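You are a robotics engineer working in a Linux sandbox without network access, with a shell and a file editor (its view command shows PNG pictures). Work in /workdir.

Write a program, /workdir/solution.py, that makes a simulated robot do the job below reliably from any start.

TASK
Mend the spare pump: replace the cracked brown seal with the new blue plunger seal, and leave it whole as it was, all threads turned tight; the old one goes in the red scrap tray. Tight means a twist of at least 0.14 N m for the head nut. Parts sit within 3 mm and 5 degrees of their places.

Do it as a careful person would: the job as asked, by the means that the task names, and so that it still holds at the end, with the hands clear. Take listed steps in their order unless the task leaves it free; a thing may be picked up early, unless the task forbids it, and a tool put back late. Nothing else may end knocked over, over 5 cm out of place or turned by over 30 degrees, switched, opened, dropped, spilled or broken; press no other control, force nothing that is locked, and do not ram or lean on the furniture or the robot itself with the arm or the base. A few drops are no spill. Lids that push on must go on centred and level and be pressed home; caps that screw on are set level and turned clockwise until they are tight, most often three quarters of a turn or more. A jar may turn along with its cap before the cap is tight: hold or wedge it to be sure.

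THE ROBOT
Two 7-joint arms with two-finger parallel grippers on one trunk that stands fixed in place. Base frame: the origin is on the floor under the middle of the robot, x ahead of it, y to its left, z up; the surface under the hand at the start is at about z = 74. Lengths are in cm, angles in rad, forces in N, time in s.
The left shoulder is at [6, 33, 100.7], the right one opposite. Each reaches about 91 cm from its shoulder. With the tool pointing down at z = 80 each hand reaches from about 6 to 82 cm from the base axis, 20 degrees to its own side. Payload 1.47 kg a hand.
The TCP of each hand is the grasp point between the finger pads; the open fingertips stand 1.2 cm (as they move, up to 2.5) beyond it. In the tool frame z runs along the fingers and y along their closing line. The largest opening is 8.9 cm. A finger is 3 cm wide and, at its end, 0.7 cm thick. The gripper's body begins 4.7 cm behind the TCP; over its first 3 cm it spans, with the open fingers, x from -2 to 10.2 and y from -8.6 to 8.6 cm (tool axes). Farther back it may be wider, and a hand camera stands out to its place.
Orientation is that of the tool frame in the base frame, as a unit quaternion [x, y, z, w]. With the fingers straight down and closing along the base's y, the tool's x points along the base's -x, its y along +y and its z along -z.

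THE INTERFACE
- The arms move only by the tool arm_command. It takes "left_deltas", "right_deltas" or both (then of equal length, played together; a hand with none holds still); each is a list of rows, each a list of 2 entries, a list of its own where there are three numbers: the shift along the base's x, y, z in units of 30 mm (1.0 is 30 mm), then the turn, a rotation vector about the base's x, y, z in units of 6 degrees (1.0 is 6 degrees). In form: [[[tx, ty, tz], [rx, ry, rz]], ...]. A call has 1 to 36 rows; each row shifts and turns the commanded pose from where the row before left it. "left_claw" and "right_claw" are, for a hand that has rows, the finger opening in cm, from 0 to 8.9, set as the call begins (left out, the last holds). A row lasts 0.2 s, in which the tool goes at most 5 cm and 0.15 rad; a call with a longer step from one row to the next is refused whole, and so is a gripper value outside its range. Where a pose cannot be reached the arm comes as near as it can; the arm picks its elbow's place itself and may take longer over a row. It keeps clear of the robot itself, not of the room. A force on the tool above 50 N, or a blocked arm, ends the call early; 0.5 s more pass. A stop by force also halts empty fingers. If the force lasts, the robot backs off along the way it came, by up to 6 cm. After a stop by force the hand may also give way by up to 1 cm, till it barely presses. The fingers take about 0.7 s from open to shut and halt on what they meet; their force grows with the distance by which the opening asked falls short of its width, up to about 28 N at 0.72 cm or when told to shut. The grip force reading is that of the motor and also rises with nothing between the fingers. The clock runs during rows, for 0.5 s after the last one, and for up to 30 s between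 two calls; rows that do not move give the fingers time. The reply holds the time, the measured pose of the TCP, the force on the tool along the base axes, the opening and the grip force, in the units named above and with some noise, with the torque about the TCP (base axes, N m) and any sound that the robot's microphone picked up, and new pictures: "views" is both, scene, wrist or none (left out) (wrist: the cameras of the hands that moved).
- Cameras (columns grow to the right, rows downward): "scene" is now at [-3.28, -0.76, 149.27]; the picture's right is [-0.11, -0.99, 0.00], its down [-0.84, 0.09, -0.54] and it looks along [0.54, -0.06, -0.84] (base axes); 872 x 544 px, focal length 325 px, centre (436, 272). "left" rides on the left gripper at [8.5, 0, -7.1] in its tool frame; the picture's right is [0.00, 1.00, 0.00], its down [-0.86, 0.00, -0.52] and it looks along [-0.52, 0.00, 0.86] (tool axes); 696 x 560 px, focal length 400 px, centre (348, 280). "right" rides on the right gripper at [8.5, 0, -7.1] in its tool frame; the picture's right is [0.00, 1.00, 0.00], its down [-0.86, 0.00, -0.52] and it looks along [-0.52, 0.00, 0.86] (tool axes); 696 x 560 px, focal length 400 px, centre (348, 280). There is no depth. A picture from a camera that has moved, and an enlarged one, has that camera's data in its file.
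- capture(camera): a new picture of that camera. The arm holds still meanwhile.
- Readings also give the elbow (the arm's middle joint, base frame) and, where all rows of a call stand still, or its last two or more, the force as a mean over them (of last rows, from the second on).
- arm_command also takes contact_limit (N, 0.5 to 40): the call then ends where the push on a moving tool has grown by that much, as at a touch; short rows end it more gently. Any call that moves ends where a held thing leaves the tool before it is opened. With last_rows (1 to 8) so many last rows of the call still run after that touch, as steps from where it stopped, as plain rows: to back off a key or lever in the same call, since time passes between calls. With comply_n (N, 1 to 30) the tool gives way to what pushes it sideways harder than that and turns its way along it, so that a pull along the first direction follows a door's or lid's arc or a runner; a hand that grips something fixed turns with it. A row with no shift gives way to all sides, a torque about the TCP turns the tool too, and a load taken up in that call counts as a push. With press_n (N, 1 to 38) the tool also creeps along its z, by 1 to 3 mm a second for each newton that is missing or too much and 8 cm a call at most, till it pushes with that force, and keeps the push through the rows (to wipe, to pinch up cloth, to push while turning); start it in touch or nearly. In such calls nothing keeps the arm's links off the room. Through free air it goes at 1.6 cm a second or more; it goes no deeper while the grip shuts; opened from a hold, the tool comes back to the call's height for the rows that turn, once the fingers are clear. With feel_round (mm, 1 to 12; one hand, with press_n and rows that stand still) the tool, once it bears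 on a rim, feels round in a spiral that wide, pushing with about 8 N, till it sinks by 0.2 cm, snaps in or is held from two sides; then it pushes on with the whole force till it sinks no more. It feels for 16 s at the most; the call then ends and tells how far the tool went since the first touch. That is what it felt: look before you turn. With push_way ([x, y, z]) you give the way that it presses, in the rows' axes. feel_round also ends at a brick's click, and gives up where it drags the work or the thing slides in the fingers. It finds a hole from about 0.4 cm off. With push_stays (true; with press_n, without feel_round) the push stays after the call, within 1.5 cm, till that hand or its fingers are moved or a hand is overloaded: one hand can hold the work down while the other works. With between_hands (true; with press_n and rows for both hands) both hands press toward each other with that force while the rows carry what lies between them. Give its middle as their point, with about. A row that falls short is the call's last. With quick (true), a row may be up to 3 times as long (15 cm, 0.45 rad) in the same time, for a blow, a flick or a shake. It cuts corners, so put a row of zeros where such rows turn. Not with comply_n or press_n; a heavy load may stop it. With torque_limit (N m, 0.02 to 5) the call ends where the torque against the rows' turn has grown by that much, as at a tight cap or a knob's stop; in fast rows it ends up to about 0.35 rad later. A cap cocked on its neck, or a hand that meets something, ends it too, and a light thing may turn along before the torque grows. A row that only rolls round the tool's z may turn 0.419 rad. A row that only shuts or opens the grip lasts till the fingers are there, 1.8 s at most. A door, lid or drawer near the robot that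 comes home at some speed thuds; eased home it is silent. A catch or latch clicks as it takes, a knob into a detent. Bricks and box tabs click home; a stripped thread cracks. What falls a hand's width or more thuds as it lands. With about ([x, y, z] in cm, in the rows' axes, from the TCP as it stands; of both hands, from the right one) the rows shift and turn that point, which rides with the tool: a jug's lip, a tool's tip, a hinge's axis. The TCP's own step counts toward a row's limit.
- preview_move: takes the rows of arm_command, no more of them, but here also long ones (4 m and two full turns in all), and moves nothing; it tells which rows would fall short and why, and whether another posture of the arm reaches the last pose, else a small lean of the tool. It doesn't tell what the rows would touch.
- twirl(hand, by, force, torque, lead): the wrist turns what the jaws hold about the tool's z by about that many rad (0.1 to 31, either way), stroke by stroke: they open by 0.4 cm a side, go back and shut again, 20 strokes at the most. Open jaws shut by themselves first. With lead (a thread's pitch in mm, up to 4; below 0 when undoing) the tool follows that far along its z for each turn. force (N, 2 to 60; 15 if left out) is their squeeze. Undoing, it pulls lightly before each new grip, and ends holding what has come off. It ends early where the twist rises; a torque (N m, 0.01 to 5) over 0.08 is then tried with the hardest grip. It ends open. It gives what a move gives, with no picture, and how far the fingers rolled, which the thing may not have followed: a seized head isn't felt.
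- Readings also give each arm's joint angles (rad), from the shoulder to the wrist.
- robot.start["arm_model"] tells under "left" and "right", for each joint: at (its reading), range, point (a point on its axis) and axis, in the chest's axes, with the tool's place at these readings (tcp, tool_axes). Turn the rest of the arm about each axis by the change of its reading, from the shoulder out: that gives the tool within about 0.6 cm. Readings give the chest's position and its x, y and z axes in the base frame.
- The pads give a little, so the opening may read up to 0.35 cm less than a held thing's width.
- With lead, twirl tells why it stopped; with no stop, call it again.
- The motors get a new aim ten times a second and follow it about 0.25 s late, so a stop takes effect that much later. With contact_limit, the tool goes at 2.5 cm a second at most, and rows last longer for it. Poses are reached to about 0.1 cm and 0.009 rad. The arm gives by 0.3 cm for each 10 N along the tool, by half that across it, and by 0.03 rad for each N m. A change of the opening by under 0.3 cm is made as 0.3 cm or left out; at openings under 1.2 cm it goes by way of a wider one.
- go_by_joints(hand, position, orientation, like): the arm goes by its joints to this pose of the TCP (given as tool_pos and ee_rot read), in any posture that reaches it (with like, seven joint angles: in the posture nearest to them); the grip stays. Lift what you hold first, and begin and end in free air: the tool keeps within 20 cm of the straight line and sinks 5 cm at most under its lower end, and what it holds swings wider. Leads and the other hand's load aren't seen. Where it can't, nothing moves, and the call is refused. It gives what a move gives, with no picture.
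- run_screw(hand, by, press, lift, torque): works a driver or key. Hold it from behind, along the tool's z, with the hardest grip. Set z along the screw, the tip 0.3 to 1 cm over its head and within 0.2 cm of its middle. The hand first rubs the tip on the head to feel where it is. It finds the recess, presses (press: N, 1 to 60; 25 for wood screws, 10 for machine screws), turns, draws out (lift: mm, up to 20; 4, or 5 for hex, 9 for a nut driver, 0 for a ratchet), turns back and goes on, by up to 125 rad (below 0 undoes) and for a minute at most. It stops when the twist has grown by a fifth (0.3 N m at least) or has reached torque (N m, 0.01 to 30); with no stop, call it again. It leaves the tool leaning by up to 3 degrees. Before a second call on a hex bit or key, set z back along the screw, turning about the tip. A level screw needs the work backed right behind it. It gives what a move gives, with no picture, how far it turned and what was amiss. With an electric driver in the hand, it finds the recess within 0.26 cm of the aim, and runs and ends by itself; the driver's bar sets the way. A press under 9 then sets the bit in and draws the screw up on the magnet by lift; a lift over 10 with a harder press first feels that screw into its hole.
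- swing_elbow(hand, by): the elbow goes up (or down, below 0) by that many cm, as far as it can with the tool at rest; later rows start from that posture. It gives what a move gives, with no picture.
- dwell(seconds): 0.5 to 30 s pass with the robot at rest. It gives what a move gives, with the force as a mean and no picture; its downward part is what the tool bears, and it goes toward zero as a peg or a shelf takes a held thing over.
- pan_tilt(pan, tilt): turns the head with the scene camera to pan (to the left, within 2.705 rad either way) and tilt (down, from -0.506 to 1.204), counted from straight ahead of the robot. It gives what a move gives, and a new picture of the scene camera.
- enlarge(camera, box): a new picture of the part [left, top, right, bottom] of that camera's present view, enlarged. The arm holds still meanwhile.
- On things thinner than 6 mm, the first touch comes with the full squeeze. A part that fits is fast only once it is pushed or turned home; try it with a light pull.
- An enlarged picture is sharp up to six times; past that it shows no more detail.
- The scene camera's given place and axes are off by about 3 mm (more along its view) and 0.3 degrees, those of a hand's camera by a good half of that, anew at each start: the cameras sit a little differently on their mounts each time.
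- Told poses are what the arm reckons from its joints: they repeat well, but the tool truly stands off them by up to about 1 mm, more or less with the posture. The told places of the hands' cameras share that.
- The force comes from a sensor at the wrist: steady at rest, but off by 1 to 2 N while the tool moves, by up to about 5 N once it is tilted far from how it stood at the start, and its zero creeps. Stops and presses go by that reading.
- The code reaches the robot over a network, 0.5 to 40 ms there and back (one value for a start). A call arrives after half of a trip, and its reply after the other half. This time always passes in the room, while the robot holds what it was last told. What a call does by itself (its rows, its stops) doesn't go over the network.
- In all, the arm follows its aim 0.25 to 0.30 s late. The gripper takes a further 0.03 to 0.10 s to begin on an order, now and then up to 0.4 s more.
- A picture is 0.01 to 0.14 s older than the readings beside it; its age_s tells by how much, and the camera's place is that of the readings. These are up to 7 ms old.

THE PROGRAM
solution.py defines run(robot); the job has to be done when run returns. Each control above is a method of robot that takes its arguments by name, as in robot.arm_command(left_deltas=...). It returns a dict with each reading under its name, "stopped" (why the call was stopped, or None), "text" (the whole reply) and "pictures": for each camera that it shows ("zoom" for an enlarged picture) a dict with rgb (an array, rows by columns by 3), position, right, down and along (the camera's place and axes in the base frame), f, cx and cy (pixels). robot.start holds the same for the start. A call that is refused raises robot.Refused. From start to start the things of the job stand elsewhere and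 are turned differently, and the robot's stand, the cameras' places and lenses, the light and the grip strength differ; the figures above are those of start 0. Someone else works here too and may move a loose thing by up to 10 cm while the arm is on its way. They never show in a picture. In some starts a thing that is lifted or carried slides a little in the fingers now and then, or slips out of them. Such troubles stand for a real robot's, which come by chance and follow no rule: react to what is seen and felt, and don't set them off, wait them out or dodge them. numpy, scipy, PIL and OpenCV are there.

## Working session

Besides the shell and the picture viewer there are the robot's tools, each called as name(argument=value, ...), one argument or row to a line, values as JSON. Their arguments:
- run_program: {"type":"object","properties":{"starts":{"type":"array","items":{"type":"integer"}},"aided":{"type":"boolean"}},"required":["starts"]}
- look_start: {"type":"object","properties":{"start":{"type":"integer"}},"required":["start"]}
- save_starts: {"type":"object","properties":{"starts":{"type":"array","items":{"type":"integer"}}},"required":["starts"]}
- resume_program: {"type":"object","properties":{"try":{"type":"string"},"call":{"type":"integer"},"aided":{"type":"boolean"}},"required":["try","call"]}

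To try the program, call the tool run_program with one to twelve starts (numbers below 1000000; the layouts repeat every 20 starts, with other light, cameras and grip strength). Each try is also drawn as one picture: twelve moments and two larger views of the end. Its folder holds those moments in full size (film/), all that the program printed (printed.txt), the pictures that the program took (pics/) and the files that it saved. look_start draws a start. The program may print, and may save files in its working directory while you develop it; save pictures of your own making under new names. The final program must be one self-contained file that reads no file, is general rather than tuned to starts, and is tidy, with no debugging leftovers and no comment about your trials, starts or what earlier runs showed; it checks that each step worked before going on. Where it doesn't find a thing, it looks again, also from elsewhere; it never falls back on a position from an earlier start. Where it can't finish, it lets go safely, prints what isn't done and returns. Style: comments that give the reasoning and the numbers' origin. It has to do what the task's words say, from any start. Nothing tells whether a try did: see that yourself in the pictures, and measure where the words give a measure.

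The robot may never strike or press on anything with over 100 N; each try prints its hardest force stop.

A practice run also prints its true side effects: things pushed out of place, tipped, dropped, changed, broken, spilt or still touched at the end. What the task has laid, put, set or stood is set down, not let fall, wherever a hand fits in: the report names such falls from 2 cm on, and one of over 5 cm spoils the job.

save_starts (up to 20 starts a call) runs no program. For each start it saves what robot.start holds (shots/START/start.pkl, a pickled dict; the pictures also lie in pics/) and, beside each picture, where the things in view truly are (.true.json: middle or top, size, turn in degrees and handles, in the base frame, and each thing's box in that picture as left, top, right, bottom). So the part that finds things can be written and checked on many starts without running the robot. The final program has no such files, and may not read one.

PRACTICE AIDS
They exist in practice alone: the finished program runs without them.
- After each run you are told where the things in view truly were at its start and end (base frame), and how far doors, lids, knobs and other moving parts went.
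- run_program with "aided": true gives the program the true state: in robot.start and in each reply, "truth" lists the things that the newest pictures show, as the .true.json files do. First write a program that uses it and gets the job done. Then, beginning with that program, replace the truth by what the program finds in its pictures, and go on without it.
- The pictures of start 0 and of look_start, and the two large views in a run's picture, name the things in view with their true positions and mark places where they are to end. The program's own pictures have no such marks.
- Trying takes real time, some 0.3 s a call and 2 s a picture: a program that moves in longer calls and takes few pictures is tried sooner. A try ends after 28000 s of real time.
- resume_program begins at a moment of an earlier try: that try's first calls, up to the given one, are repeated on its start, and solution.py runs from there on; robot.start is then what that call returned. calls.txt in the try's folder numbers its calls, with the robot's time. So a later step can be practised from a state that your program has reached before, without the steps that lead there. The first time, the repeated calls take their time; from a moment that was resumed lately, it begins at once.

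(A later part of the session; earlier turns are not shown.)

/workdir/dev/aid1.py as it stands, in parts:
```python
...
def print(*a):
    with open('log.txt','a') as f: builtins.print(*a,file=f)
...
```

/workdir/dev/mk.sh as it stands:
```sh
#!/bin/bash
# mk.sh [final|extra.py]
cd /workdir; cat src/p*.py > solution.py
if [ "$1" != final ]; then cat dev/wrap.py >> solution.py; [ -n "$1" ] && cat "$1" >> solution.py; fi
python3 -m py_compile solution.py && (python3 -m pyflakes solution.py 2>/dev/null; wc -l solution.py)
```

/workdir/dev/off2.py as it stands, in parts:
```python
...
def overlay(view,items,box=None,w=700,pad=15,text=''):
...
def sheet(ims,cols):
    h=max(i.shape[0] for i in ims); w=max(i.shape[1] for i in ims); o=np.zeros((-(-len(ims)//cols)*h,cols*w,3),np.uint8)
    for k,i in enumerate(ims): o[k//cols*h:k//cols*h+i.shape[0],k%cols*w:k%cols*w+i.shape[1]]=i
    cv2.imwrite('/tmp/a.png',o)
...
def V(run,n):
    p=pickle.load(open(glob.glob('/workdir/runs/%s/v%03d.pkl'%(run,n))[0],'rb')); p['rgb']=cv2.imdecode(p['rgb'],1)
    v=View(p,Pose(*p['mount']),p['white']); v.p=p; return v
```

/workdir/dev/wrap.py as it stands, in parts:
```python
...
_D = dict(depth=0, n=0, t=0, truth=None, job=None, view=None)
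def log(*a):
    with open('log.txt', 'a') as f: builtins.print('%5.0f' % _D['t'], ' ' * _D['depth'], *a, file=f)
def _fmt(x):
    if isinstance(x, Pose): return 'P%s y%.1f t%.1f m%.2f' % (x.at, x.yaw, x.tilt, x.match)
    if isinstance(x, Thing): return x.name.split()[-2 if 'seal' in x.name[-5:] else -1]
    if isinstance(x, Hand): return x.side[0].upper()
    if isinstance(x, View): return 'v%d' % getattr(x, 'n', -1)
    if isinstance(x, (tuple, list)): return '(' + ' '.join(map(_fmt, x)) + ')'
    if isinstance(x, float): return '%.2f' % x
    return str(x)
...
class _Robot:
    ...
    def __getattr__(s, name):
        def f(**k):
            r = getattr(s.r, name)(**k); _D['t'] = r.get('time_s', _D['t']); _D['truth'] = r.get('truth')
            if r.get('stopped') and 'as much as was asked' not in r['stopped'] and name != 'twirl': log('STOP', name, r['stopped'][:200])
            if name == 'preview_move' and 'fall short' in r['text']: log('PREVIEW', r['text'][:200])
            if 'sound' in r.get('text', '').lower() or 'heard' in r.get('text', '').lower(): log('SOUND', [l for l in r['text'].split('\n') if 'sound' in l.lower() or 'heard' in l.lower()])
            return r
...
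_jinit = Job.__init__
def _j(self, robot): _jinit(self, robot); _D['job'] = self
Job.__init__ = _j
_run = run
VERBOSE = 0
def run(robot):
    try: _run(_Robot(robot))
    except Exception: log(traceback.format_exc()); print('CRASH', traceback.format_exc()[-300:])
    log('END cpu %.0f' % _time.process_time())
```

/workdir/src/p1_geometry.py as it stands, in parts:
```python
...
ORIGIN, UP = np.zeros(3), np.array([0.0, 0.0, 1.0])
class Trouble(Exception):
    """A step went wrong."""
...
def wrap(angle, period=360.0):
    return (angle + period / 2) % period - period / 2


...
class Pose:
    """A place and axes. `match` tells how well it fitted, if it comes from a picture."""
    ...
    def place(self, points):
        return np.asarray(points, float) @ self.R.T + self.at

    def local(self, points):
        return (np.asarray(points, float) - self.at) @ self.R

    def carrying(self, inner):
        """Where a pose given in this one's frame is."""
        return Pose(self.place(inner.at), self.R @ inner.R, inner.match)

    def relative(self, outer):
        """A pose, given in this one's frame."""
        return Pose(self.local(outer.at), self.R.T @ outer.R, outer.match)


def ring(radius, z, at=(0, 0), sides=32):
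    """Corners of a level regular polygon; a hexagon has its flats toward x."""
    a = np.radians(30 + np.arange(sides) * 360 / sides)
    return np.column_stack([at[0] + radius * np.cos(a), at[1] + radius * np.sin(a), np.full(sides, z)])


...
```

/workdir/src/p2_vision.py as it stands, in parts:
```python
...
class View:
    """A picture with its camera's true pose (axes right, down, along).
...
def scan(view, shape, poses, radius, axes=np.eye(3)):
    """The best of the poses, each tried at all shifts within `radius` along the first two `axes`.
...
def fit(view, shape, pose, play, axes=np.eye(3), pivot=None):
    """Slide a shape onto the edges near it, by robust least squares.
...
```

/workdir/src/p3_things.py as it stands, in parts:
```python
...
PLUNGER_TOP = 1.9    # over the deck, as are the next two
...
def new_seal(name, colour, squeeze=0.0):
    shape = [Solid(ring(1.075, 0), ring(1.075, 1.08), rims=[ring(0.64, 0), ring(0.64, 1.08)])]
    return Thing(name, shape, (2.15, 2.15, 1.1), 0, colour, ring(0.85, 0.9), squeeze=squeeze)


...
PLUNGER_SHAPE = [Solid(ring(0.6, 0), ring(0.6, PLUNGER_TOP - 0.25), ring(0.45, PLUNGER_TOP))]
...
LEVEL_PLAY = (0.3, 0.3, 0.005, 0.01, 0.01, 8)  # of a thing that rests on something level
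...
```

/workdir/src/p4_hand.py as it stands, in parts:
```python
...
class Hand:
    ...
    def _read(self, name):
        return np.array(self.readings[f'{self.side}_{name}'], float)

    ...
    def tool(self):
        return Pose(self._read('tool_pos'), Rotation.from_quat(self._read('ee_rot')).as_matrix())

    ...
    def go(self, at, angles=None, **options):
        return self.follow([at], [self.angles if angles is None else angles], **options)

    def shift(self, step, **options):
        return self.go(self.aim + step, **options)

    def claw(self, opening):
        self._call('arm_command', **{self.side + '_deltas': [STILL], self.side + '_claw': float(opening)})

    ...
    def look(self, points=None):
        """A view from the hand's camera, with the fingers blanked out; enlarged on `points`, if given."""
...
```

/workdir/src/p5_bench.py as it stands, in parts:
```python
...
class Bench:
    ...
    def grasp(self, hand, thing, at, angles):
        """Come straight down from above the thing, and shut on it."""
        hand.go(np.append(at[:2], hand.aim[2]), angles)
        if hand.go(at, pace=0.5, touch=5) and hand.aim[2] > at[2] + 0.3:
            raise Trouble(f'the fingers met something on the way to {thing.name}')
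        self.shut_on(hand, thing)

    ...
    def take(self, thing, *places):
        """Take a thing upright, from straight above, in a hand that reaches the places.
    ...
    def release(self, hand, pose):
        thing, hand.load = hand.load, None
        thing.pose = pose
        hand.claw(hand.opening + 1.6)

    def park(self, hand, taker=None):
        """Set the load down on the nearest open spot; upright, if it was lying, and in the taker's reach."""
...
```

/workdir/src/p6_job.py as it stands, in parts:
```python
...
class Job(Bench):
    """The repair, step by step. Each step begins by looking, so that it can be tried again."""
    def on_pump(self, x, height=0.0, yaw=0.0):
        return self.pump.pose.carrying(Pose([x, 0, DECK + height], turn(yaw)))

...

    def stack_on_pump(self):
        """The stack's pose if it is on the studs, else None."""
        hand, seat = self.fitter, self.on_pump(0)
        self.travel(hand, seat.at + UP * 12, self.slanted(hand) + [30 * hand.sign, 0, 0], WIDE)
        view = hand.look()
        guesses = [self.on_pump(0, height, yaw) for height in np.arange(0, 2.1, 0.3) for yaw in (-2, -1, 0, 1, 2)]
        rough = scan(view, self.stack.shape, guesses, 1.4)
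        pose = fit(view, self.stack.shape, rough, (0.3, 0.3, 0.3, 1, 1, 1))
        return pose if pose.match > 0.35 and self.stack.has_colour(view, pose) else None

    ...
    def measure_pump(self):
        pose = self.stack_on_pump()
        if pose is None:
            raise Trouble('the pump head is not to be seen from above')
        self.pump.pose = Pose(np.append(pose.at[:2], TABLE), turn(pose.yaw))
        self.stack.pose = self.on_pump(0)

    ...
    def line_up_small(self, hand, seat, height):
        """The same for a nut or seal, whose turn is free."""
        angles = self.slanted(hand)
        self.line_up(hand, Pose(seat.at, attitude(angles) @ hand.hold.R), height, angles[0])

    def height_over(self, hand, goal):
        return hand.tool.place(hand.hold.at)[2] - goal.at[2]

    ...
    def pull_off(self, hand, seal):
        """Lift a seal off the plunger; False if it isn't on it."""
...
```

```bash
cd /workdir; wc -l src/*; cut -c1-190 runs/022_start0/log.txt | head -130
```

```text
  147 src/p1_geometry.py
  154 src/p2_vision.py
  215 src/p3_things.py
  196 src/p4_hand.py
  266 src/p5_bench.py
  400 src/p6_job.py
 1378 total
    0  > survey
   12   calibrate -> True 
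   20   calibrate -> True 
   20  > measure_pump
   23   stack_on_pump -> P[56.48 14.95 81.76] y-89.8 t0.4 m0.81 
   23  > remove_nut 0
   27   nut_on 0 -> P[56.53 20.61 86.96] y29.8 t0.0 m0.91 
   30   . L to [56.53 20.61 89.71] is [56.53 20.58 89.68] [59.8 -0.   0. ] F [ 0.  -0.1  0.1] tw 0.01 
   96   twirl ->  
  168   twirl ->  
  197   twirl -> it has come off its thread and is still held 
  200   raise_elbow -> None 
  200   > park L
  200    > set_down L [56.44 29.95 74.  ] [266.54  -0.03   0.  ]
  207     . L to [56.44 29.95 76.17] is [56.51 30.   76.89] [266.6  -0.1   0.1] F [ 0.1 -0.3  0.3] tw 0.01 TOUCH
  210  > remove_nut 1
  216   nut_on 1 -> P[56.55  9.41 86.99] y30.0 t0.0 m0.97 
  220   . L to [56.55  9.41 89.74] is [56.59  9.32 89.73] [60.1 -0.   0.2] F [-0.1 -0.3  0.2] tw 0.00 
  284   twirl ->  
  356   twirl ->  
  386   twirl -> it has come off its thread and is still held 
  389   raise_elbow -> None 
  389   > park L
  389    > set_down L [47.44 29.93 74.  ] [265.76   0.21   0.  ]
  397     . L to [47.44 29.94 76.17] is [47.43 29.97 76.67] [265.8   0.3  -0.1] F [ 0.1 -0.4  0.6] tw 0.01 TOUCH
  399  > remove_stack
  406   stack_on_pump -> P[56.51 14.95 81.78] y-89.9 t0.5 m0.87 
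  414   . L to [56.51 14.95 84.87] is [56.55 14.85 84.72] [90.1  0.1 -0. ] F [ 0.2 -0.2  0. ] tw 0.01 
  415   shut_on L case -> None hold P[-0.08  0.01  2.92] y0.0 t0.8 m0.87 open 4.20 ERR [ 0.01 -0.03 -0.02] yaw 0 tilt 0
  419   . L to [56.52 14.93 93.02] is [56.57 14.93 93.03] [90.1  0.1 -0. ] F [  0.1  -0.3 -10.5] tw 0.00 
  419   > park L
  419    > set_down L [56.42 38.95 74.  ] [136.74   0.12   0.  ]
  427     . L to [56.5  38.87 76.4 ] is [56.56 38.84 76.91] [136.7   0.2   0. ] F [ 0.  -0.3 -8.3] tw 0.00 TOUCH
  429  > find_old_seal
  435   seal_on L brown -2.10 -> None 
  439   seal_on L brown 2.10 -> P[56.47 12.79 81.99] y0.0 t2.0 m0.65 
  439  > scrap_old_seal
  442   seal_on L brown 2.10 -> P[56.47 12.79 82.  ] y0.0 t2.0 m0.72 
  447   . L to [56.47 12.79 84.75] is [56.47 12.78 84.75] [60.1 -0.  -0. ] F [ 0.2  0.2 -0.3] tw 0.02 
  448   shut_on L brown -> None hold P[-0.01 -0.02  2.78] y-120.0 t2.0 m0.72 open 2.17 ERR [-0.01 -0.11  0.15] yaw -0 tilt 0
  450   . L to [56.47 12.79 87.65] is [56.44 12.81 87.7 ] [60.1 -0.  -0. ] F [ 0.2 -0.4  0.1] tw 0.00 
  455   see v12 tray -> True P[ 39.86 -14.16  74.  ] y9.2 t0.0 m0.74 ERR [ 0.06  0.04 -0.  ] yaw 0 tilt 0
  455   > set_down L [ 39.86 -14.16  74.4 ] [60.08  0.    0.  ]
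  462    . L to [ 39.85 -14.18  76.61] is [ 39.91 -14.19  77.32] [60.  0.  0.] F [ 0.4 -0.4  0.5] tw 0.01 TOUCH
  465   see v13 tray -> True P[ 39.86 -14.19  74.  ] y9.2 t0.0 m0.84 ERR [0.06 0.01 0.  ] yaw 0 tilt 0
  465   see v13 brown -> True P[ 40.   -14.09  74.4 ] y2.8 t0.0 m0.88 ERR [-0.    0.01  0.05] yaw -0 tilt 0
  465  > fit_new_seal
  465   > take blue [56.49 12.85 92.8 ]
  465    > pick blue (L R)
  470     see v14 blue -> True P[39.6  17.79 74.  ] y0.7 t0.0 m0.92 ERR [ 0.   -0.01  0.05] yaw 0 tilt 0
  475     . L to [39.6  17.79 76.75] is [39.58 17.78 76.64] [60.7  0.   0. ] F [ 0.4 -0.2 -0.2] tw 0.02 
  476     shut_on L blue -> None hold P[-0.01 -0.    2.64] y-120.0 t0.0 m0.92 open 1.92 ERR [0.28 9.7  0.05] yaw 0 tilt 0
  484   !! find_in_fingers Trouble('the blue seal has slid in the fingers')
  484  > regroup the blue seal has slid in the fingers
  484   > park L
  484    > set_down L [44.48 14.92 74.  ] [24.84  0.    0.  ]
  492     . L to [44.47 14.92 76.04] is [44.52 14.93 76.54] [24.8 -0.1  0.1] F [ 0.2 -0.3  0.6] tw 0.02 TOUCH
  495  > fit_new_seal
  495   > take blue [56.49 12.85 92.8 ]
  495    > pick blue (L R)
  498     see v16 blue -> True P[39.33  8.07 74.  ] y2.0 t0.0 m0.76 ERR [ 0.03 -0.03  0.05] yaw 0 tilt 0
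  500     see v17 blue -> True P[39.33  8.1  74.  ] y1.2 t0.0 m0.86 ERR [ 0.03 -0.    0.05] yaw 0 tilt 0
  506     . L to [39.33  8.1  76.75] is [39.37  8.11 76.81] [31.1 -0.   0. ] F [ 0.3 -0.4  0.3] tw 0.01 
  507     shut_on L blue -> None hold P[ 0.03 -0.    2.82] y-150.2 t0.2 m0.86 open 2.03 ERR [ 0.03  0.09 -0.05] yaw 0 tilt 0
  514   find_in_fingers L -> None hold P[0.13 0.05 2.82] y-150.2 t0.2 m0.00 open 2.03 ERR [-0.02  0.02 -0.04] yaw -0 tilt 0
  519   . L to [56.59 12.94 84.9 ] is [56.57 12.9  86.27] [60.2  0.  -0. ] F [ 0.2 -0.3  0.1] tw 0.02 TOUCH
  525   . L to [56.49 12.85 85.02] is [56.52 12.89 86.62] [60.3  0.  -0.1] F [0.1 0.3 1. ] tw 0.01 TOUCH
  532   seal_on L blue 2.10 -> None 
  532  !! fit_new_seal Trouble('the blue seal is not home on its plunger')
  532  > regroup the blue seal is not home on its plunger
  534  > fit_new_seal
  537   seal_on L blue 2.10 -> None 
  537   > take blue [56.49 12.85 92.8 ]
  537    > pick blue (L R)
  541     see v21 blue -> False P[56.49 12.85 81.8 ] y-89.8 t0.0 m0.00 ERR [-0.11  0.05 -1.35] yaw 0 tilt 22
  541     > hunt blue
  545      see v22 blue 60 -> True P[56.91 12.52 83.7 ] y-1.6 t0.0 m0.67 ERR [ 0.31 -0.28  0.55] yaw 0 tilt 22
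  550     see v23 blue -> True P[56.68 12.4  83.7 ] y-2.1 t0.0 m0.53 ERR [ 0.08 -0.4   0.55] yaw 0 tilt 22
  555     . L to [56.68 12.4  86.45] is [56.68 12.4  86.46] [87.9 -0.   0. ] F [ 0.2 -0.4  0.2] tw 0.02 
  556     shut_on L blue -> None hold P[-0.   -0.    2.78] y-89.9 t0.2 m0.53 open 2.07 ERR [ 0.04 -0.4   0.55] yaw 0 tilt 22
  557     STOP arm_command stopped in row 3 (left hand): the held thing left the tool; the commanded pose is now the measured one
  557    !! pick Dropped('the blue seal slipped out of the fingers')
  557  > regroup the blue seal slipped out of the fingers
  557  > fit_new_seal
  562   seal_on L blue 2.10 -> None 
  562   > take blue [56.49 12.85 92.8 ]
  562    > pick blue (L R)
  566     see v25 blue -> True P[56.66 12.31 83.7 ] y4.0 t0.0 m0.50 ERR [ 0.06 -0.49  0.55] yaw -0 tilt 22
  571     . L to [56.66 12.31 86.45] is [56.62 12.28 86.44] [93.9  0.   0. ] F [ 0.5 -0.1  0.4] tw 0.03 
  572     shut_on L blue -> None hold P[-0.01  0.    2.82] y-90.2 t0.0 m0.50 open 1.96 ERR [ 0.09 -0.49  0.55] yaw -0 tilt 21
  579   !! find_in_fingers Trouble('the blue seal has slid in the fingers')
  579  > regroup the blue seal has slid in the fingers
  579   > park L
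  579    > set_down L [44.48 17.92 74.  ] [28.6   0.02  0.  ]
  588     . L to [44.47 17.92 76.22] is [44.51 17.91 76.55] [28.7  0.   0. ] F [0.  0.  0.7] tw 0.02 TOUCH
  595  END cpu 19
```

```bash
cd /workdir; head -5 runs/022_start0/calls.txt; grep -n -E " 46[0-9]\.[0-9] s" runs/022_start0/calls.txt; tail -1 runs/022_start0/calls.txt
python3 - <<'E'
s=open('/workdir/dev/wrap.py').read()
s=s.replace("r = getattr(s.r, name)(**k);","_D['calls'] = _D.get('calls', 0) + 1; r = getattr(s.r, name)(**k);")
s=s.replace("def _j(self, robot): _jinit(self, robot); _D['job'] = self\n","""def _j(self, robot):
    _jinit(self, robot); _D['job'] = self
    if RESUME:
        S = pickle.load(open('/workdir/runs/%s/ck%02d.pkl' % RESUME[:2], 'rb')); _D['calls'] = S['calls']
        P = lambda x: x and Pose(*x)
        for t, p in zip(self.things, S['poses']): t.pose = P(p)
        self.__dict__.update(S['misc'])
        for h, (aim, ang, load, hold, mount, cam, white, n) in zip(self.hands, S['hands']):
            h.aim, h.angles, h.load, h.hold, h.mount = aim, ang, load is not None and self.things[load] or None, P(hold), P(mount)
            h.sight = View(dict(rgb=np.zeros((560, 696, 3), np.uint8), right=[1, 0, 0], down=[0, 1, 0], along=[0, 0, 1], position=[0, 0, 0], f=n[0], cx=n[1][0] + .5, cy=n[1][1] + .5), white=white); h.sight.camera = P(cam)
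RESUME = None
_steps, _insist = Job.steps, Job.insist
Job.steps = lambda self: _steps(self)[RESUME[1] if RESUME else 0:RESUME[2] if RESUME and len(RESUME) > 2 else None]
def _i(self, step, *a):
    k = [s[1:] for s in _steps(self)].index((step, *a)); P = lambda p: p and (p.at, p.R)
    if k:
        pickle.dump(dict(calls=_D['calls'], poses=[P(t.pose) for t in self.things], misc={k: v for k, v in self.__dict__.items() if k in ('white', 'plunger', 'studs', 'seats')},
            hands=[(h.aim, h.angles, self.things.index(h.load) if h.load else None, P(h.hold), P(h.mount), P(h.sight.camera), h.sight.white, (h.sight.f, h.sight.centre)) for h in self.hands]), open('ck%02d.pkl' % k, 'wb'))
        log('== step', k, 'call', _D['calls'])
    return _insist(self, step, *a)
Job.insist = _i
""")
open('/workdir/dev/wrap.py','w').write(s)
s=open('/workdir/src/p6_job.py').read()
s=s.replace("def stack_on_pump(self):","def stack_on_pump(self, seated=False):")
s=s.replace("""for height in np.arange(0, 2.1, 0.3) for yaw in (-2, -1, 0, 1, 2)]
        rough = scan(view, self.stack.shape, guesses, 1.4)
        pose = fit(view, self.stack.shape, rough, (0.3, 0.3, 0.3, 1, 1, 1))""","""for height in np.arange(0, 0.1 if seated else 2.1, 0.3) for yaw in (-2, -1, 0, 1, 2)]
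        rough = scan(view, self.stack.shape, guesses, 1.5 if seated else 0.1)
        pose = fit(view, self.stack.shape, rough, LEVEL_PLAY if seated else (0.04, 0.04, 0.3, 1, 1, 0.3))""")
s=s.replace("""        pose = self.stack_on_pump()
        if pose is None:
            raise Trouble('the pump head is not""","""        pose = self.stack_on_pump(seated=True)
        if pose is None:
            raise Trouble('the pump head is not""")
open('/workdir/src/p6_job.py','w').write(s)
E
cat > /tmp/x.py <<'E'
Job.steps = lambda self: _steps(self)[:8]
def _stop(self): pass
Job.fit_new_seal = _stop
E
dev/mk.sh /tmp/x.py
```

```text
1 2.7 s go_by_joints
2 4.8 s go_by_joints
3 5.9 s pan_tilt
4 9.0 s preview_move
5 12.5 s arm_command
108:108 462.1 s arm_command
109:109 463.1 s arm_command
110:110 463.1 s preview_move
111:111 464.6 s arm_command
112:112 464.7 s capture
113:113 466.5 s arm_command
114:114 466.6 s preview_move
115:115 469.8 s arm_command
116:116 469.8 s capture
236 594.9 s arm_command
1487 solution.py
```

run_program(
  starts=[3,8],
  aided=true,
)

```text
start 3: the program ran to its end; ended at 467 s after 114 calls; force stops 0; side effects: none; picture: runs/023_start3/film.png
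truly, at the start (base frame, cm): blue plunger seal middle [50.8, 8.1, 74.5], turned 165.0 degrees; seal case middle [61.5, 15.0, 83.4], turned -90.0 degrees; brass pump head middle [61.5, 15.0, 86.2], turned -90.0 degrees; head nut middle [61.5, 20.6, 87.8], turned -90.0 degrees; head nut middle [61.5, 9.4, 87.8], turned -90.0 degrees; red scrap tray top [46.0, -21.0, 74.4], turned -90.0 degrees; tee socket wrench middle [62.0, -18.0, 79.5], turned -90.0 degrees; red scrap tray middle [46.0, -21.0, 75.3], turned -90.0 degrees
truly, at the end (base frame, cm): blue plunger seal middle [61.5, 17.1, 82.3], turned -90.0 degrees; blue plunger seal middle [50.8, 8.1, 74.5], turned 165.0 degrees; seal case middle [61.5, 38.9, 75.6], turned -44.0 degrees; brass pump head middle [61.5, 38.9, 78.4], turned -44.0 degrees; head nut middle [61.6, 29.9, 74.8], turned -64.0 degrees; head nut middle [52.5, 29.8, 74.8], turned -64.0 degrees; cracked brown seal middle [46.2, -20.9, 74.9], turned -90.0 degrees; red scrap tray top [46.0, -21.1, 74.4], turned -90.0 degrees
The pump is mended.

start 8: the program ran to its end; ended at 478 s after 118 calls; force stops 0; side effects: none; picture: runs/023_start8/film.png
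truly, at the start (base frame, cm): blue plunger seal middle [60.2, 5.2, 74.5], turned -82.0 degrees; seal case middle [51.5, 0.0, 83.4], turned -90.0 degrees; brass pump head middle [51.5, 0.0, 86.2], turned -90.0 degrees; head nut middle [51.5, 5.6, 87.8], turned -90.0 degrees; head nut middle [51.5, -5.6, 87.8], turned -90.0 degrees; red scrap tray top [32.7, -31.8, 74.4], turned 60.0 degrees; tee socket wrench middle [52.0, -33.0, 79.5], turned -90.0 degrees; red scrap tray middle [32.7, -31.8, 75.3], turned 60.0 degrees
truly, at the end (base frame, cm): blue plunger seal middle [51.5, 2.1, 82.3], turned -90.0 degrees; blue plunger seal middle [60.2, 5.2, 74.5], turned -82.0 degrees; seal case middle [51.5, 24.0, 75.6], turned -50.0 degrees; brass pump head middle [51.5, 24.0, 78.4], turned -50.0 degrees; head nut middle [51.6, 14.9, 74.8], turned -81.0 degrees; head nut middle [42.6, 15.1, 74.8], turned -86.0 degrees; cracked brown seal middle [32.8, -31.7, 74.9], turned -89.0 degrees; red scrap tray top [32.7, -31.8, 74.4], turned 60.0 degrees; red scrap tray middle [32.7, -31.8, 75.3], turned 60.0 degrees; tee socket wrench middle [52.0, -33.0, 79.5], turned -90.0 degrees
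The pump is mended.
```

```bash
cd /workdir; grep -v -E "twirl|raise_elbow| \. |> park|> set_down|> remove" runs/023_start8/log.txt | cut -c1-150; grep -E "==|stack_on|nut_on|seal_on" runs/023_start3/log.txt | cut -c1-120
cat > /tmp/x.py <<'E'
RESUME=('023_start3',7,8)
def _exp(self):
    seal, seat = self.new_seal, self.on_pump(self.plunger)
    def T(tag):
        v=hand.look(seat.place(ring(2,1))); t=min([t for t in _D['truth'] if 'blue' in t['name']],key=lambda t:norm(t['centre']-seat.at)); log('   TRUTH',tag,'v',v.n,t['centre'],t['tilt'],'open',hand.opening,hand._read('finger_force')); return t,v
    for sq,off in ((1.95,(0,0)),(2.05,(0,0)),(2.05,(.1,0)),(2.05,(0,.1)),(1.95,(-.1,0)),(1.95,(0,-.12))):
        seal.squeeze=sq; log('=====',sq,off)
        if norm((seal.middle-seat.at)[:2])<1:
            self.pull_off(hand,seal); self.park(hand)
        hand=self.take(seal,seat.at+UP*11)
        self.line_up_small(hand,seat,PLUNGER_TOP+1.2); t,v=T('over')
        pl=fit(v,PLUNGER_SHAPE,scan(v,PLUNGER_SHAPE,[seat],.3),LEVEL_PLAY); log('plunger',_fmt(pl),'seat',seat.at)
        hand.shift(np.array([*off,0])+np.append((pl.at-seat.at)[:2],0)-UP*1.0,pace=.25); o=[]; F0=hand.force
        for i in range(13):
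            hand.shift(-UP*.15); f=hand.force-F0; o.append('%.2f:%.1f(%.1f,%.1f)'%(self.height_over(hand,seat),f[2],f[0],f[1]))
            if f[2]>14: break
        log(' '.join(o)); log('xy',hand.tool.place(hand.hold.at)-pl.at); T('down')
        self.release(hand,seat); T('released'); hand.shift(UP*4)
Job.fit_new_seal=_exp
E
dev/mk.sh /tmp/x.py
```

```text
    0  > survey
   13   calibrate -> True 
   20   calibrate -> True 
   20   > hunt blue
   23    see v5 blue 60 -> True P[60.18  5.37 74.  ] y-2.3 t0.0 m0.97 ERR [-0.02  0.17  0.05] yaw -0 tilt 0
   23  == step 1 call 14
   23  > measure_pump
   26   stack_on_pump -> P[51.51 -0.   81.8 ] y-90.0 t0.0 m0.84 
   26  == step 2 call 17
   29   nut_on 0 -> P[51.45  5.63 86.93] y29.6 t0.0 m0.91 
  210  == step 3 call 38
  216   nut_on 1 -> P[51.45 -5.57 86.99] y29.7 t0.0 m0.95 
  406  == step 4 call 58
  413   stack_on_pump -> P[51.51 -0.02 81.78] y-90.0 t0.4 m0.90 
  422   shut_on L case -> None hold P[ 0.02 -0.01  3.06] y0.2 t0.8 m0.90 open 4.20 ERR [ 0.05  0.09 -0.02] yaw -0 tilt 0
  436  == step 5 call 77
  436  > find_old_seal
  441   seal_on L brown -2.10 -> None 
  445   seal_on L brown 2.10 -> P[51.4  -2.2  81.96] y0.0 t1.8 m0.69 
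  445  == step 6 call 90
  445  > scrap_old_seal
  449   seal_on L brown 2.10 -> P[51.4  -2.19 81.99] y0.0 t1.9 m0.70 
  454   shut_on L brown -> None hold P[ 0.02 -0.02  2.76] y-119.8 t1.9 m0.70 open 2.16 ERR [-0.07 -0.09  0.14] yaw 0 tilt 0
  462   see v13 tray -> True P[ 32.71 -31.79  74.02] y60.1 t0.0 m0.76 ERR [0.01 0.01 0.02] yaw 0 tilt 0
  471   see v14 tray -> True P[ 32.7  -31.78  74.02] y60.1 t0.0 m0.92 ERR [-0.    0.02  0.02] yaw 0 tilt 0
  471   see v14 brown -> True P[ 32.75 -31.78  74.42] y-4.9 t0.0 m0.82 ERR [-0.05 -0.08  0.07] yaw 0 tilt 0
  471  == step 7 call 116
  478  END cpu 10
   19  == step 1 call 11
   22   stack_on_pump -> P[61.55 14.84 81.79] y-90.0 t0.0 m0.82 
   22  == step 2 call 14
   26   nut_on 0 -> P[61.53 20.52 86.96] y29.7 t0.0 m0.92 
  207  == step 3 call 35
  213   nut_on 1 -> P[61.54  9.31 87.01] y30.0 t0.0 m0.98 
  395  == step 4 call 55
  402   stack_on_pump -> P[61.53 14.83 81.78] y-90.0 t0.4 m0.85 
  424  == step 5 call 73
  429   seal_on L brown -2.10 -> None 
  433   seal_on L brown 2.10 -> P[61.5  12.71 81.97] y0.0 t1.5 m0.63 
  433  == step 6 call 86
  437   seal_on L brown 2.10 -> P[61.48 12.71 82.01] y-0.0 t1.0 m0.70 
  460  == step 7 call 112
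1503 solution.py
```

resume_program(
  try="023_start3",
  call=112,
  aided=true,
)

```text
start 3: the program ran to its end; ended at 817 s after 253 calls; force stops 0; side effects: none; picture: runs/024_start3/film.png
truly, at the start (base frame, cm): blue plunger seal middle [50.8, 8.1, 74.5], turned 165.0 degrees; seal case middle [61.5, 15.0, 83.4], turned -90.0 degrees; brass pump head middle [61.5, 15.0, 86.2], turned -90.0 degrees; head nut middle [61.5, 20.6, 87.8], turned -90.0 degrees; head nut middle [61.5, 9.4, 87.8], turned -90.0 degrees; red scrap tray top [46.0, -21.0, 74.4], turned -90.0 degrees; tee socket wrench middle [62.0, -18.0, 79.5], turned -90.0 degrees; red scrap tray middle [46.0, -21.0, 75.3], turned -90.0 degrees
truly, at the end (base frame, cm): blue plunger seal middle [61.5, 17.1, 82.3], turned -90.0 degrees; blue plunger seal middle [61.5, 12.9, 82.3], turned -156.0 degrees; seal case middle [61.5, 38.9, 75.6], turned -44.0 degrees; brass pump head middle [61.5, 38.9, 78.4], turned -44.0 degrees; head nut middle [61.6, 29.9, 74.8], turned -64.0 degrees; head nut middle [52.5, 29.8, 74.8], turned -64.0 degrees; cracked brown seal middle [46.2, -20.9, 74.9], turned -90.0 degrees; red scrap tray top [46.0, -21.1, 74.4], turned -90.0 degrees
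Stopped, as the blue seal is nowhere to be seen. Not done: fitting the blue seal.
```

```bash
cd /workdir; d=$(ls -d runs/* | tail -1); echo $d; grep -v -E "twirl|raise_elbow| \. |> park|> set_down|> take|> pick| see " $d/log.txt | cut -c1-330
```

```text
runs/024_start3
    0  == step 7 call 112
    0  ===== 1.95 (0, 0)
  471    shut_on L blue -> None hold P[ 0.02 -0.    2.69] y-164.9 t0.3 m0.89 open 1.99 ERR [ 0.   -0.04 -0.05] yaw 0 tilt 1
  478  find_in_fingers L -> None hold P[0.03 0.04 2.69] y-164.9 t0.3 m0.00 open 1.99 ERR [0.03 0.04 0.03] yaw 0 tilt 0
  480     TRUTH over v 4 [61.6, 12.7, 85.5] 0 open 1.99 1.4
  480  plunger P[61.55 12.85 81.8 ] y-73.0 t0.0 m0.61 seat [61.55 12.74 81.8 ]
  498  1.95:0.4(0.0,0.0) 1.83:0.2(0.0,-0.1) 1.63:-0.1(0.1,0.1) 1.53:1.0(-0.2,0.5) 1.50:3.3(-1.0,0.9) 1.44:4.4(-1.8,1.3) 1.05:0.2(-2.4,0.4) 1.02:2.2(-3.6,1.0) 0.80:2.4(-3.0,0.8) 0.74:4.0(-4.0,1.1) 0.69:4.6(-4.3,1.3) 0.37:1.3(-0.5,0.4) 0.24:2.4(-2.8,0.6)
  498  xy [-0.03  0.01  0.24]
  498     TRUTH down v 5 [61.5, 12.9, 82.8] 3 open 2.06 4.0
  499     TRUTH released v 6 [61.5, 12.8, 82.3] 0 open 3.67 0.1
  500  ===== 2.05 (0, 0)
  505  seal_on L blue 2.10 -> P[61.47 12.63 82.  ] y-0.0 t2.3 m0.66 
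  511  shut_on L blue -> None hold P[ 0.01 -0.01  2.69] y-119.8 t2.2 m0.66 open 2.13 ERR [-0.03 -0.25  0.15] yaw 0 tilt 0
  527    > hunt blue
  591    !! hunt Trouble('the blue seal is nowhere to be seen')
  591  > regroup the blue seal is nowhere to be seen
  594  ===== 1.95 (0, 0)
  600    > hunt blue
  664    !! hunt Trouble('the blue seal is nowhere to be seen')
  664  > regroup the blue seal is nowhere to be seen
  666  ===== 1.95 (0, 0)
  672    > hunt blue
  736    !! hunt Trouble('the blue seal is nowhere to be seen')
  736  > regroup the blue seal is nowhere to be seen
  739  ===== 1.95 (0, 0)
  745    > hunt blue
  809    !! hunt Trouble('the blue seal is nowhere to be seen')
  809  > regroup the blue seal is nowhere to be seen
  817  END cpu 21
```

```bash
cd /workdir; cat > /tmp/x.py <<'E'
RESUME=('023_start3',7,8)
def _exp(self):
    seal, seat = self.new_seal, self.on_pump(self.plunger)
    def T(tag):
        v=hand.look(seat.place(ring(2,1))); t=min([t for t in _D['truth'] if 'blue' in t['name']],key=lambda t:norm(t['centre']-seat.at)); return '%s%s/%d'%(tag,t['centre'],t['tilt']),v,t
    hand=self.take(seal,seat.at+UP*11)
    for sq,off in ((1.95,(0,0)),(1.95,(.12,0)),(1.95,(-.12,0)),(1.95,(0,-.12)),(1.95,(0,.12)),(1.85,(0,0)),(1.85,(.12,0)),(1.85,(0,.12)),(1.75,(0,0)),(1.75,(-.12,0)),(1.85,(-.2,0)),(1.85,(0,-.2))):
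        seal.squeeze=sq
        if hand.load is None:
            hand.go(seat.at+UP*6); hand.claw(4.2); seal.pose=Pose(pl.at); self.grasp(hand,seal,pl.at+UP*2.75,hand.angles); hand.shift(UP*3.1,pace=.5)
            v=hand.look(seat.place(ring(2,2))); e=v.tool.carrying(hand.hold); r=fit(v,seal.shape,scan(v,seal.shape,[e],.6,v.tool.R),(.2,.2,.005,.5,2,5),v.tool.R); hand.hold=Pose(v.tool.local(r.at),hand.hold.R)
            hand.go(seat.at+UP*3.1,tip=hand.hold.at)
        else: self.line_up_small(hand,seat,PLUNGER_TOP+1.2)
        a,v,t=T('over'); op=hand.opening, float(hand._read('finger_force'))
        pl=fit(v,PLUNGER_SHAPE,scan(v,PLUNGER_SHAPE,[seat],.3),LEVEL_PLAY)
        hand.shift(np.array([*off,0])+np.append((pl.at-seat.at)[:2],0)-UP*.7,pace=.25)
        try: hand.shift(-UP*(self.height_over(hand,seat)-.05),pace=.15,touch=12)
        except Dropped: log('dropped')
        h=self.height_over(hand,seat); F=hand.force; b=T('down')[0]
        self.release(hand,seat); c,_,t=T('rel'); d=''
        hand.go(pl.at+UP*5.7,pace=1); hand.claw(1.5); hand.go(pl.at+UP*3.2,pace=.15,touch=8); d='press %.2f'%(hand.tool.at[2]-2.52-seat.at[2]); hand.shift(UP*3); e,_,t=T('end')
        log('RES',sq,off,op,pl.at[:2],a,'h %.2f'%h,F,b,c,d,e)
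        if t['centre'][2]>82.5: break
Job.fit_new_seal=_exp
E
dev/mk.sh /tmp/x.py
```

```text
1508 solution.py
```

resume_program(
  try="023_start3",
  call=112,
  aided=true,
)

```text
start 3: the program ran to its end; ended at 652 s after 187 calls; force stops 0; side effects: none; picture: runs/025_start3/film.png
truly, at the start (base frame, cm): blue plunger seal middle [50.8, 8.1, 74.5], turned 165.0 degrees; seal case middle [61.5, 15.0, 83.4], turned -90.0 degrees; brass pump head middle [61.5, 15.0, 86.2], turned -90.0 degrees; head nut middle [61.5, 20.6, 87.8], turned -90.0 degrees; head nut middle [61.5, 9.4, 87.8], turned -90.0 degrees; red scrap tray top [46.0, -21.0, 74.4], turned -90.0 degrees; tee socket wrench middle [62.0, -18.0, 79.5], turned -90.0 degrees; red scrap tray middle [46.0, -21.0, 75.3], turned -90.0 degrees
truly, at the end (base frame, cm): blue plunger seal middle [61.5, 17.1, 82.3], turned -90.0 degrees; blue plunger seal middle [61.6, 12.9, 83.6], turned -160.0 degrees; seal case middle [61.5, 38.9, 75.6], turned -44.0 degrees; brass pump head middle [61.5, 38.9, 78.4], turned -44.0 degrees; head nut middle [61.6, 29.9, 74.8], turned -64.0 degrees; head nut middle [52.5, 29.8, 74.8], turned -64.0 degrees; cracked brown seal middle [46.2, -20.9, 74.9], turned -90.0 degrees; red scrap tray top [46.0, -21.1, 74.4], turned -90.0 degrees
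The pump is mended.
```

```bash
cd /workdir; d=$(ls -d runs/* | tail -1); echo $d; grep -E "RES|!!|dropped|Error|STOP" $d/log.txt | cut -c1-260
```

```text
runs/025_start3
  495  RES 1.95 (0, 0) (1.99, 1.6) [61.55 12.86] over[61.6, 12.7, 85.4]/0 h 0.00 [0.4 0.6 0. ] down[61.5, 12.9, 82.6]/3 rel[61.5, 12.9, 82.3]/0 press 1.11 end[61.5, 12.9, 82.3]/0
  521  RES 1.95 (0.12, 0) (2.06, 5.1) [61.54 12.85] over[61.5, 12.8, 85.4]/0 h 0.33 [-4.4  2.3  6.8] down[61.5, 12.9, 83.4]/9 rel[61.5, 12.9, 82.3]/0 press 1.08 end[61.5, 12.9, 82.3]/0
  546  RES 1.95 (-0.12, 0) (2.17, 4.6) [61.54 12.85] over[61.6, 12.8, 85.5]/0 h 0.19 [0.8 0.6 0.2] down[61.5, 12.9, 82.6]/0 rel[61.5, 12.9, 82.3]/0 press 1.09 end[61.5, 12.9, 82.3]/0
  571  RES 1.95 (0, -0.12) (2.13, 5.4) [61.58 12.86] over[61.5, 12.8, 85.4]/0 h 0.11 [-0.7  2.8  2.3] down[61.5, 12.9, 82.7]/1 rel[61.5, 12.9, 82.3]/0 press 1.10 end[61.5, 12.9, 82.3]/0
  598  RES 1.95 (0, 0.12) (2.13, 5.5) [61.55 12.84] over[61.5, 12.8, 85.5]/0 h -0.01 [1.  0.6 0.4] down[61.5, 12.9, 82.4]/0 rel[61.5, 12.9, 82.3]/0 press 1.10 end[61.5, 12.9, 82.3]/0
  623  RES 1.85 (0, 0) (2.13, 7.6) [61.57 12.85] over[61.5, 12.8, 85.4]/1 h -0.02 [0.9 0.6 0.7] down[61.5, 12.9, 82.4]/1 rel[61.5, 12.9, 82.3]/0 press 1.09 end[61.5, 12.9, 82.3]/0
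  646  RES 1.85 (0.12, 0) (2.06, 8.3) [61.57 12.83] over[61.5, 12.8, 85.5]/0 h 1.05 [0.2 0.8 0.3] down[61.6, 12.9, 84.0]/4 rel[61.6, 12.9, 83.7]/18 press 2.57 end[61.6, 12.9, 83.6]/16
```

```bash
cd /workdir; cat > /tmp/t.py <<'E'
exec(open('/workdir/dev/off2.py').read())
seal=new_seal('b',is_blue); ims=[]
for n in (4,8):
    v=V('025_start3',n); seat=Pose([61.55,12.74,81.8]); h=v.p['hands'][0]; tool=Pose(h[1],h[2])
    pl=fit(v,PLUNGER_SHAPE,scan(v,PLUNGER_SHAPE,[seat],.3),LEVEL_PLAY)
    e=tool.carrying(Pose(*h[4])); r=fit(v,seal.shape,scan(v,seal.shape,[e],.6,tool.R),(.2,.2,.005,.5,2,5),tool.R)
    print(n,pl.at,pl.match,tool.relative(r).at,r.match,r.tilt,h[4][0],v.rgb.shape,v.f)
    ims.append(overlay(v,[(PLUNGER_SHAPE,pl),(seal.shape,r)],box=0,w=740))
sheet(ims,2)
E
python3 /tmp/t.py
```

```text
4 [61.55 12.86 81.8 ] 0.7295918367346939 [0.14 0.   2.72] 0.40414507772020725 2.030725063182225 [0.15 0.04 2.72] (560, 696, 3) 1197.9
8 [61.57 12.85 81.8 ] 0.7295918367346939 [ 0.06 -0.03  2.76] 0.5362318840579711 0.08593287427429601 [0.   0.   2.76] (560, 696, 3) 1200.0
```

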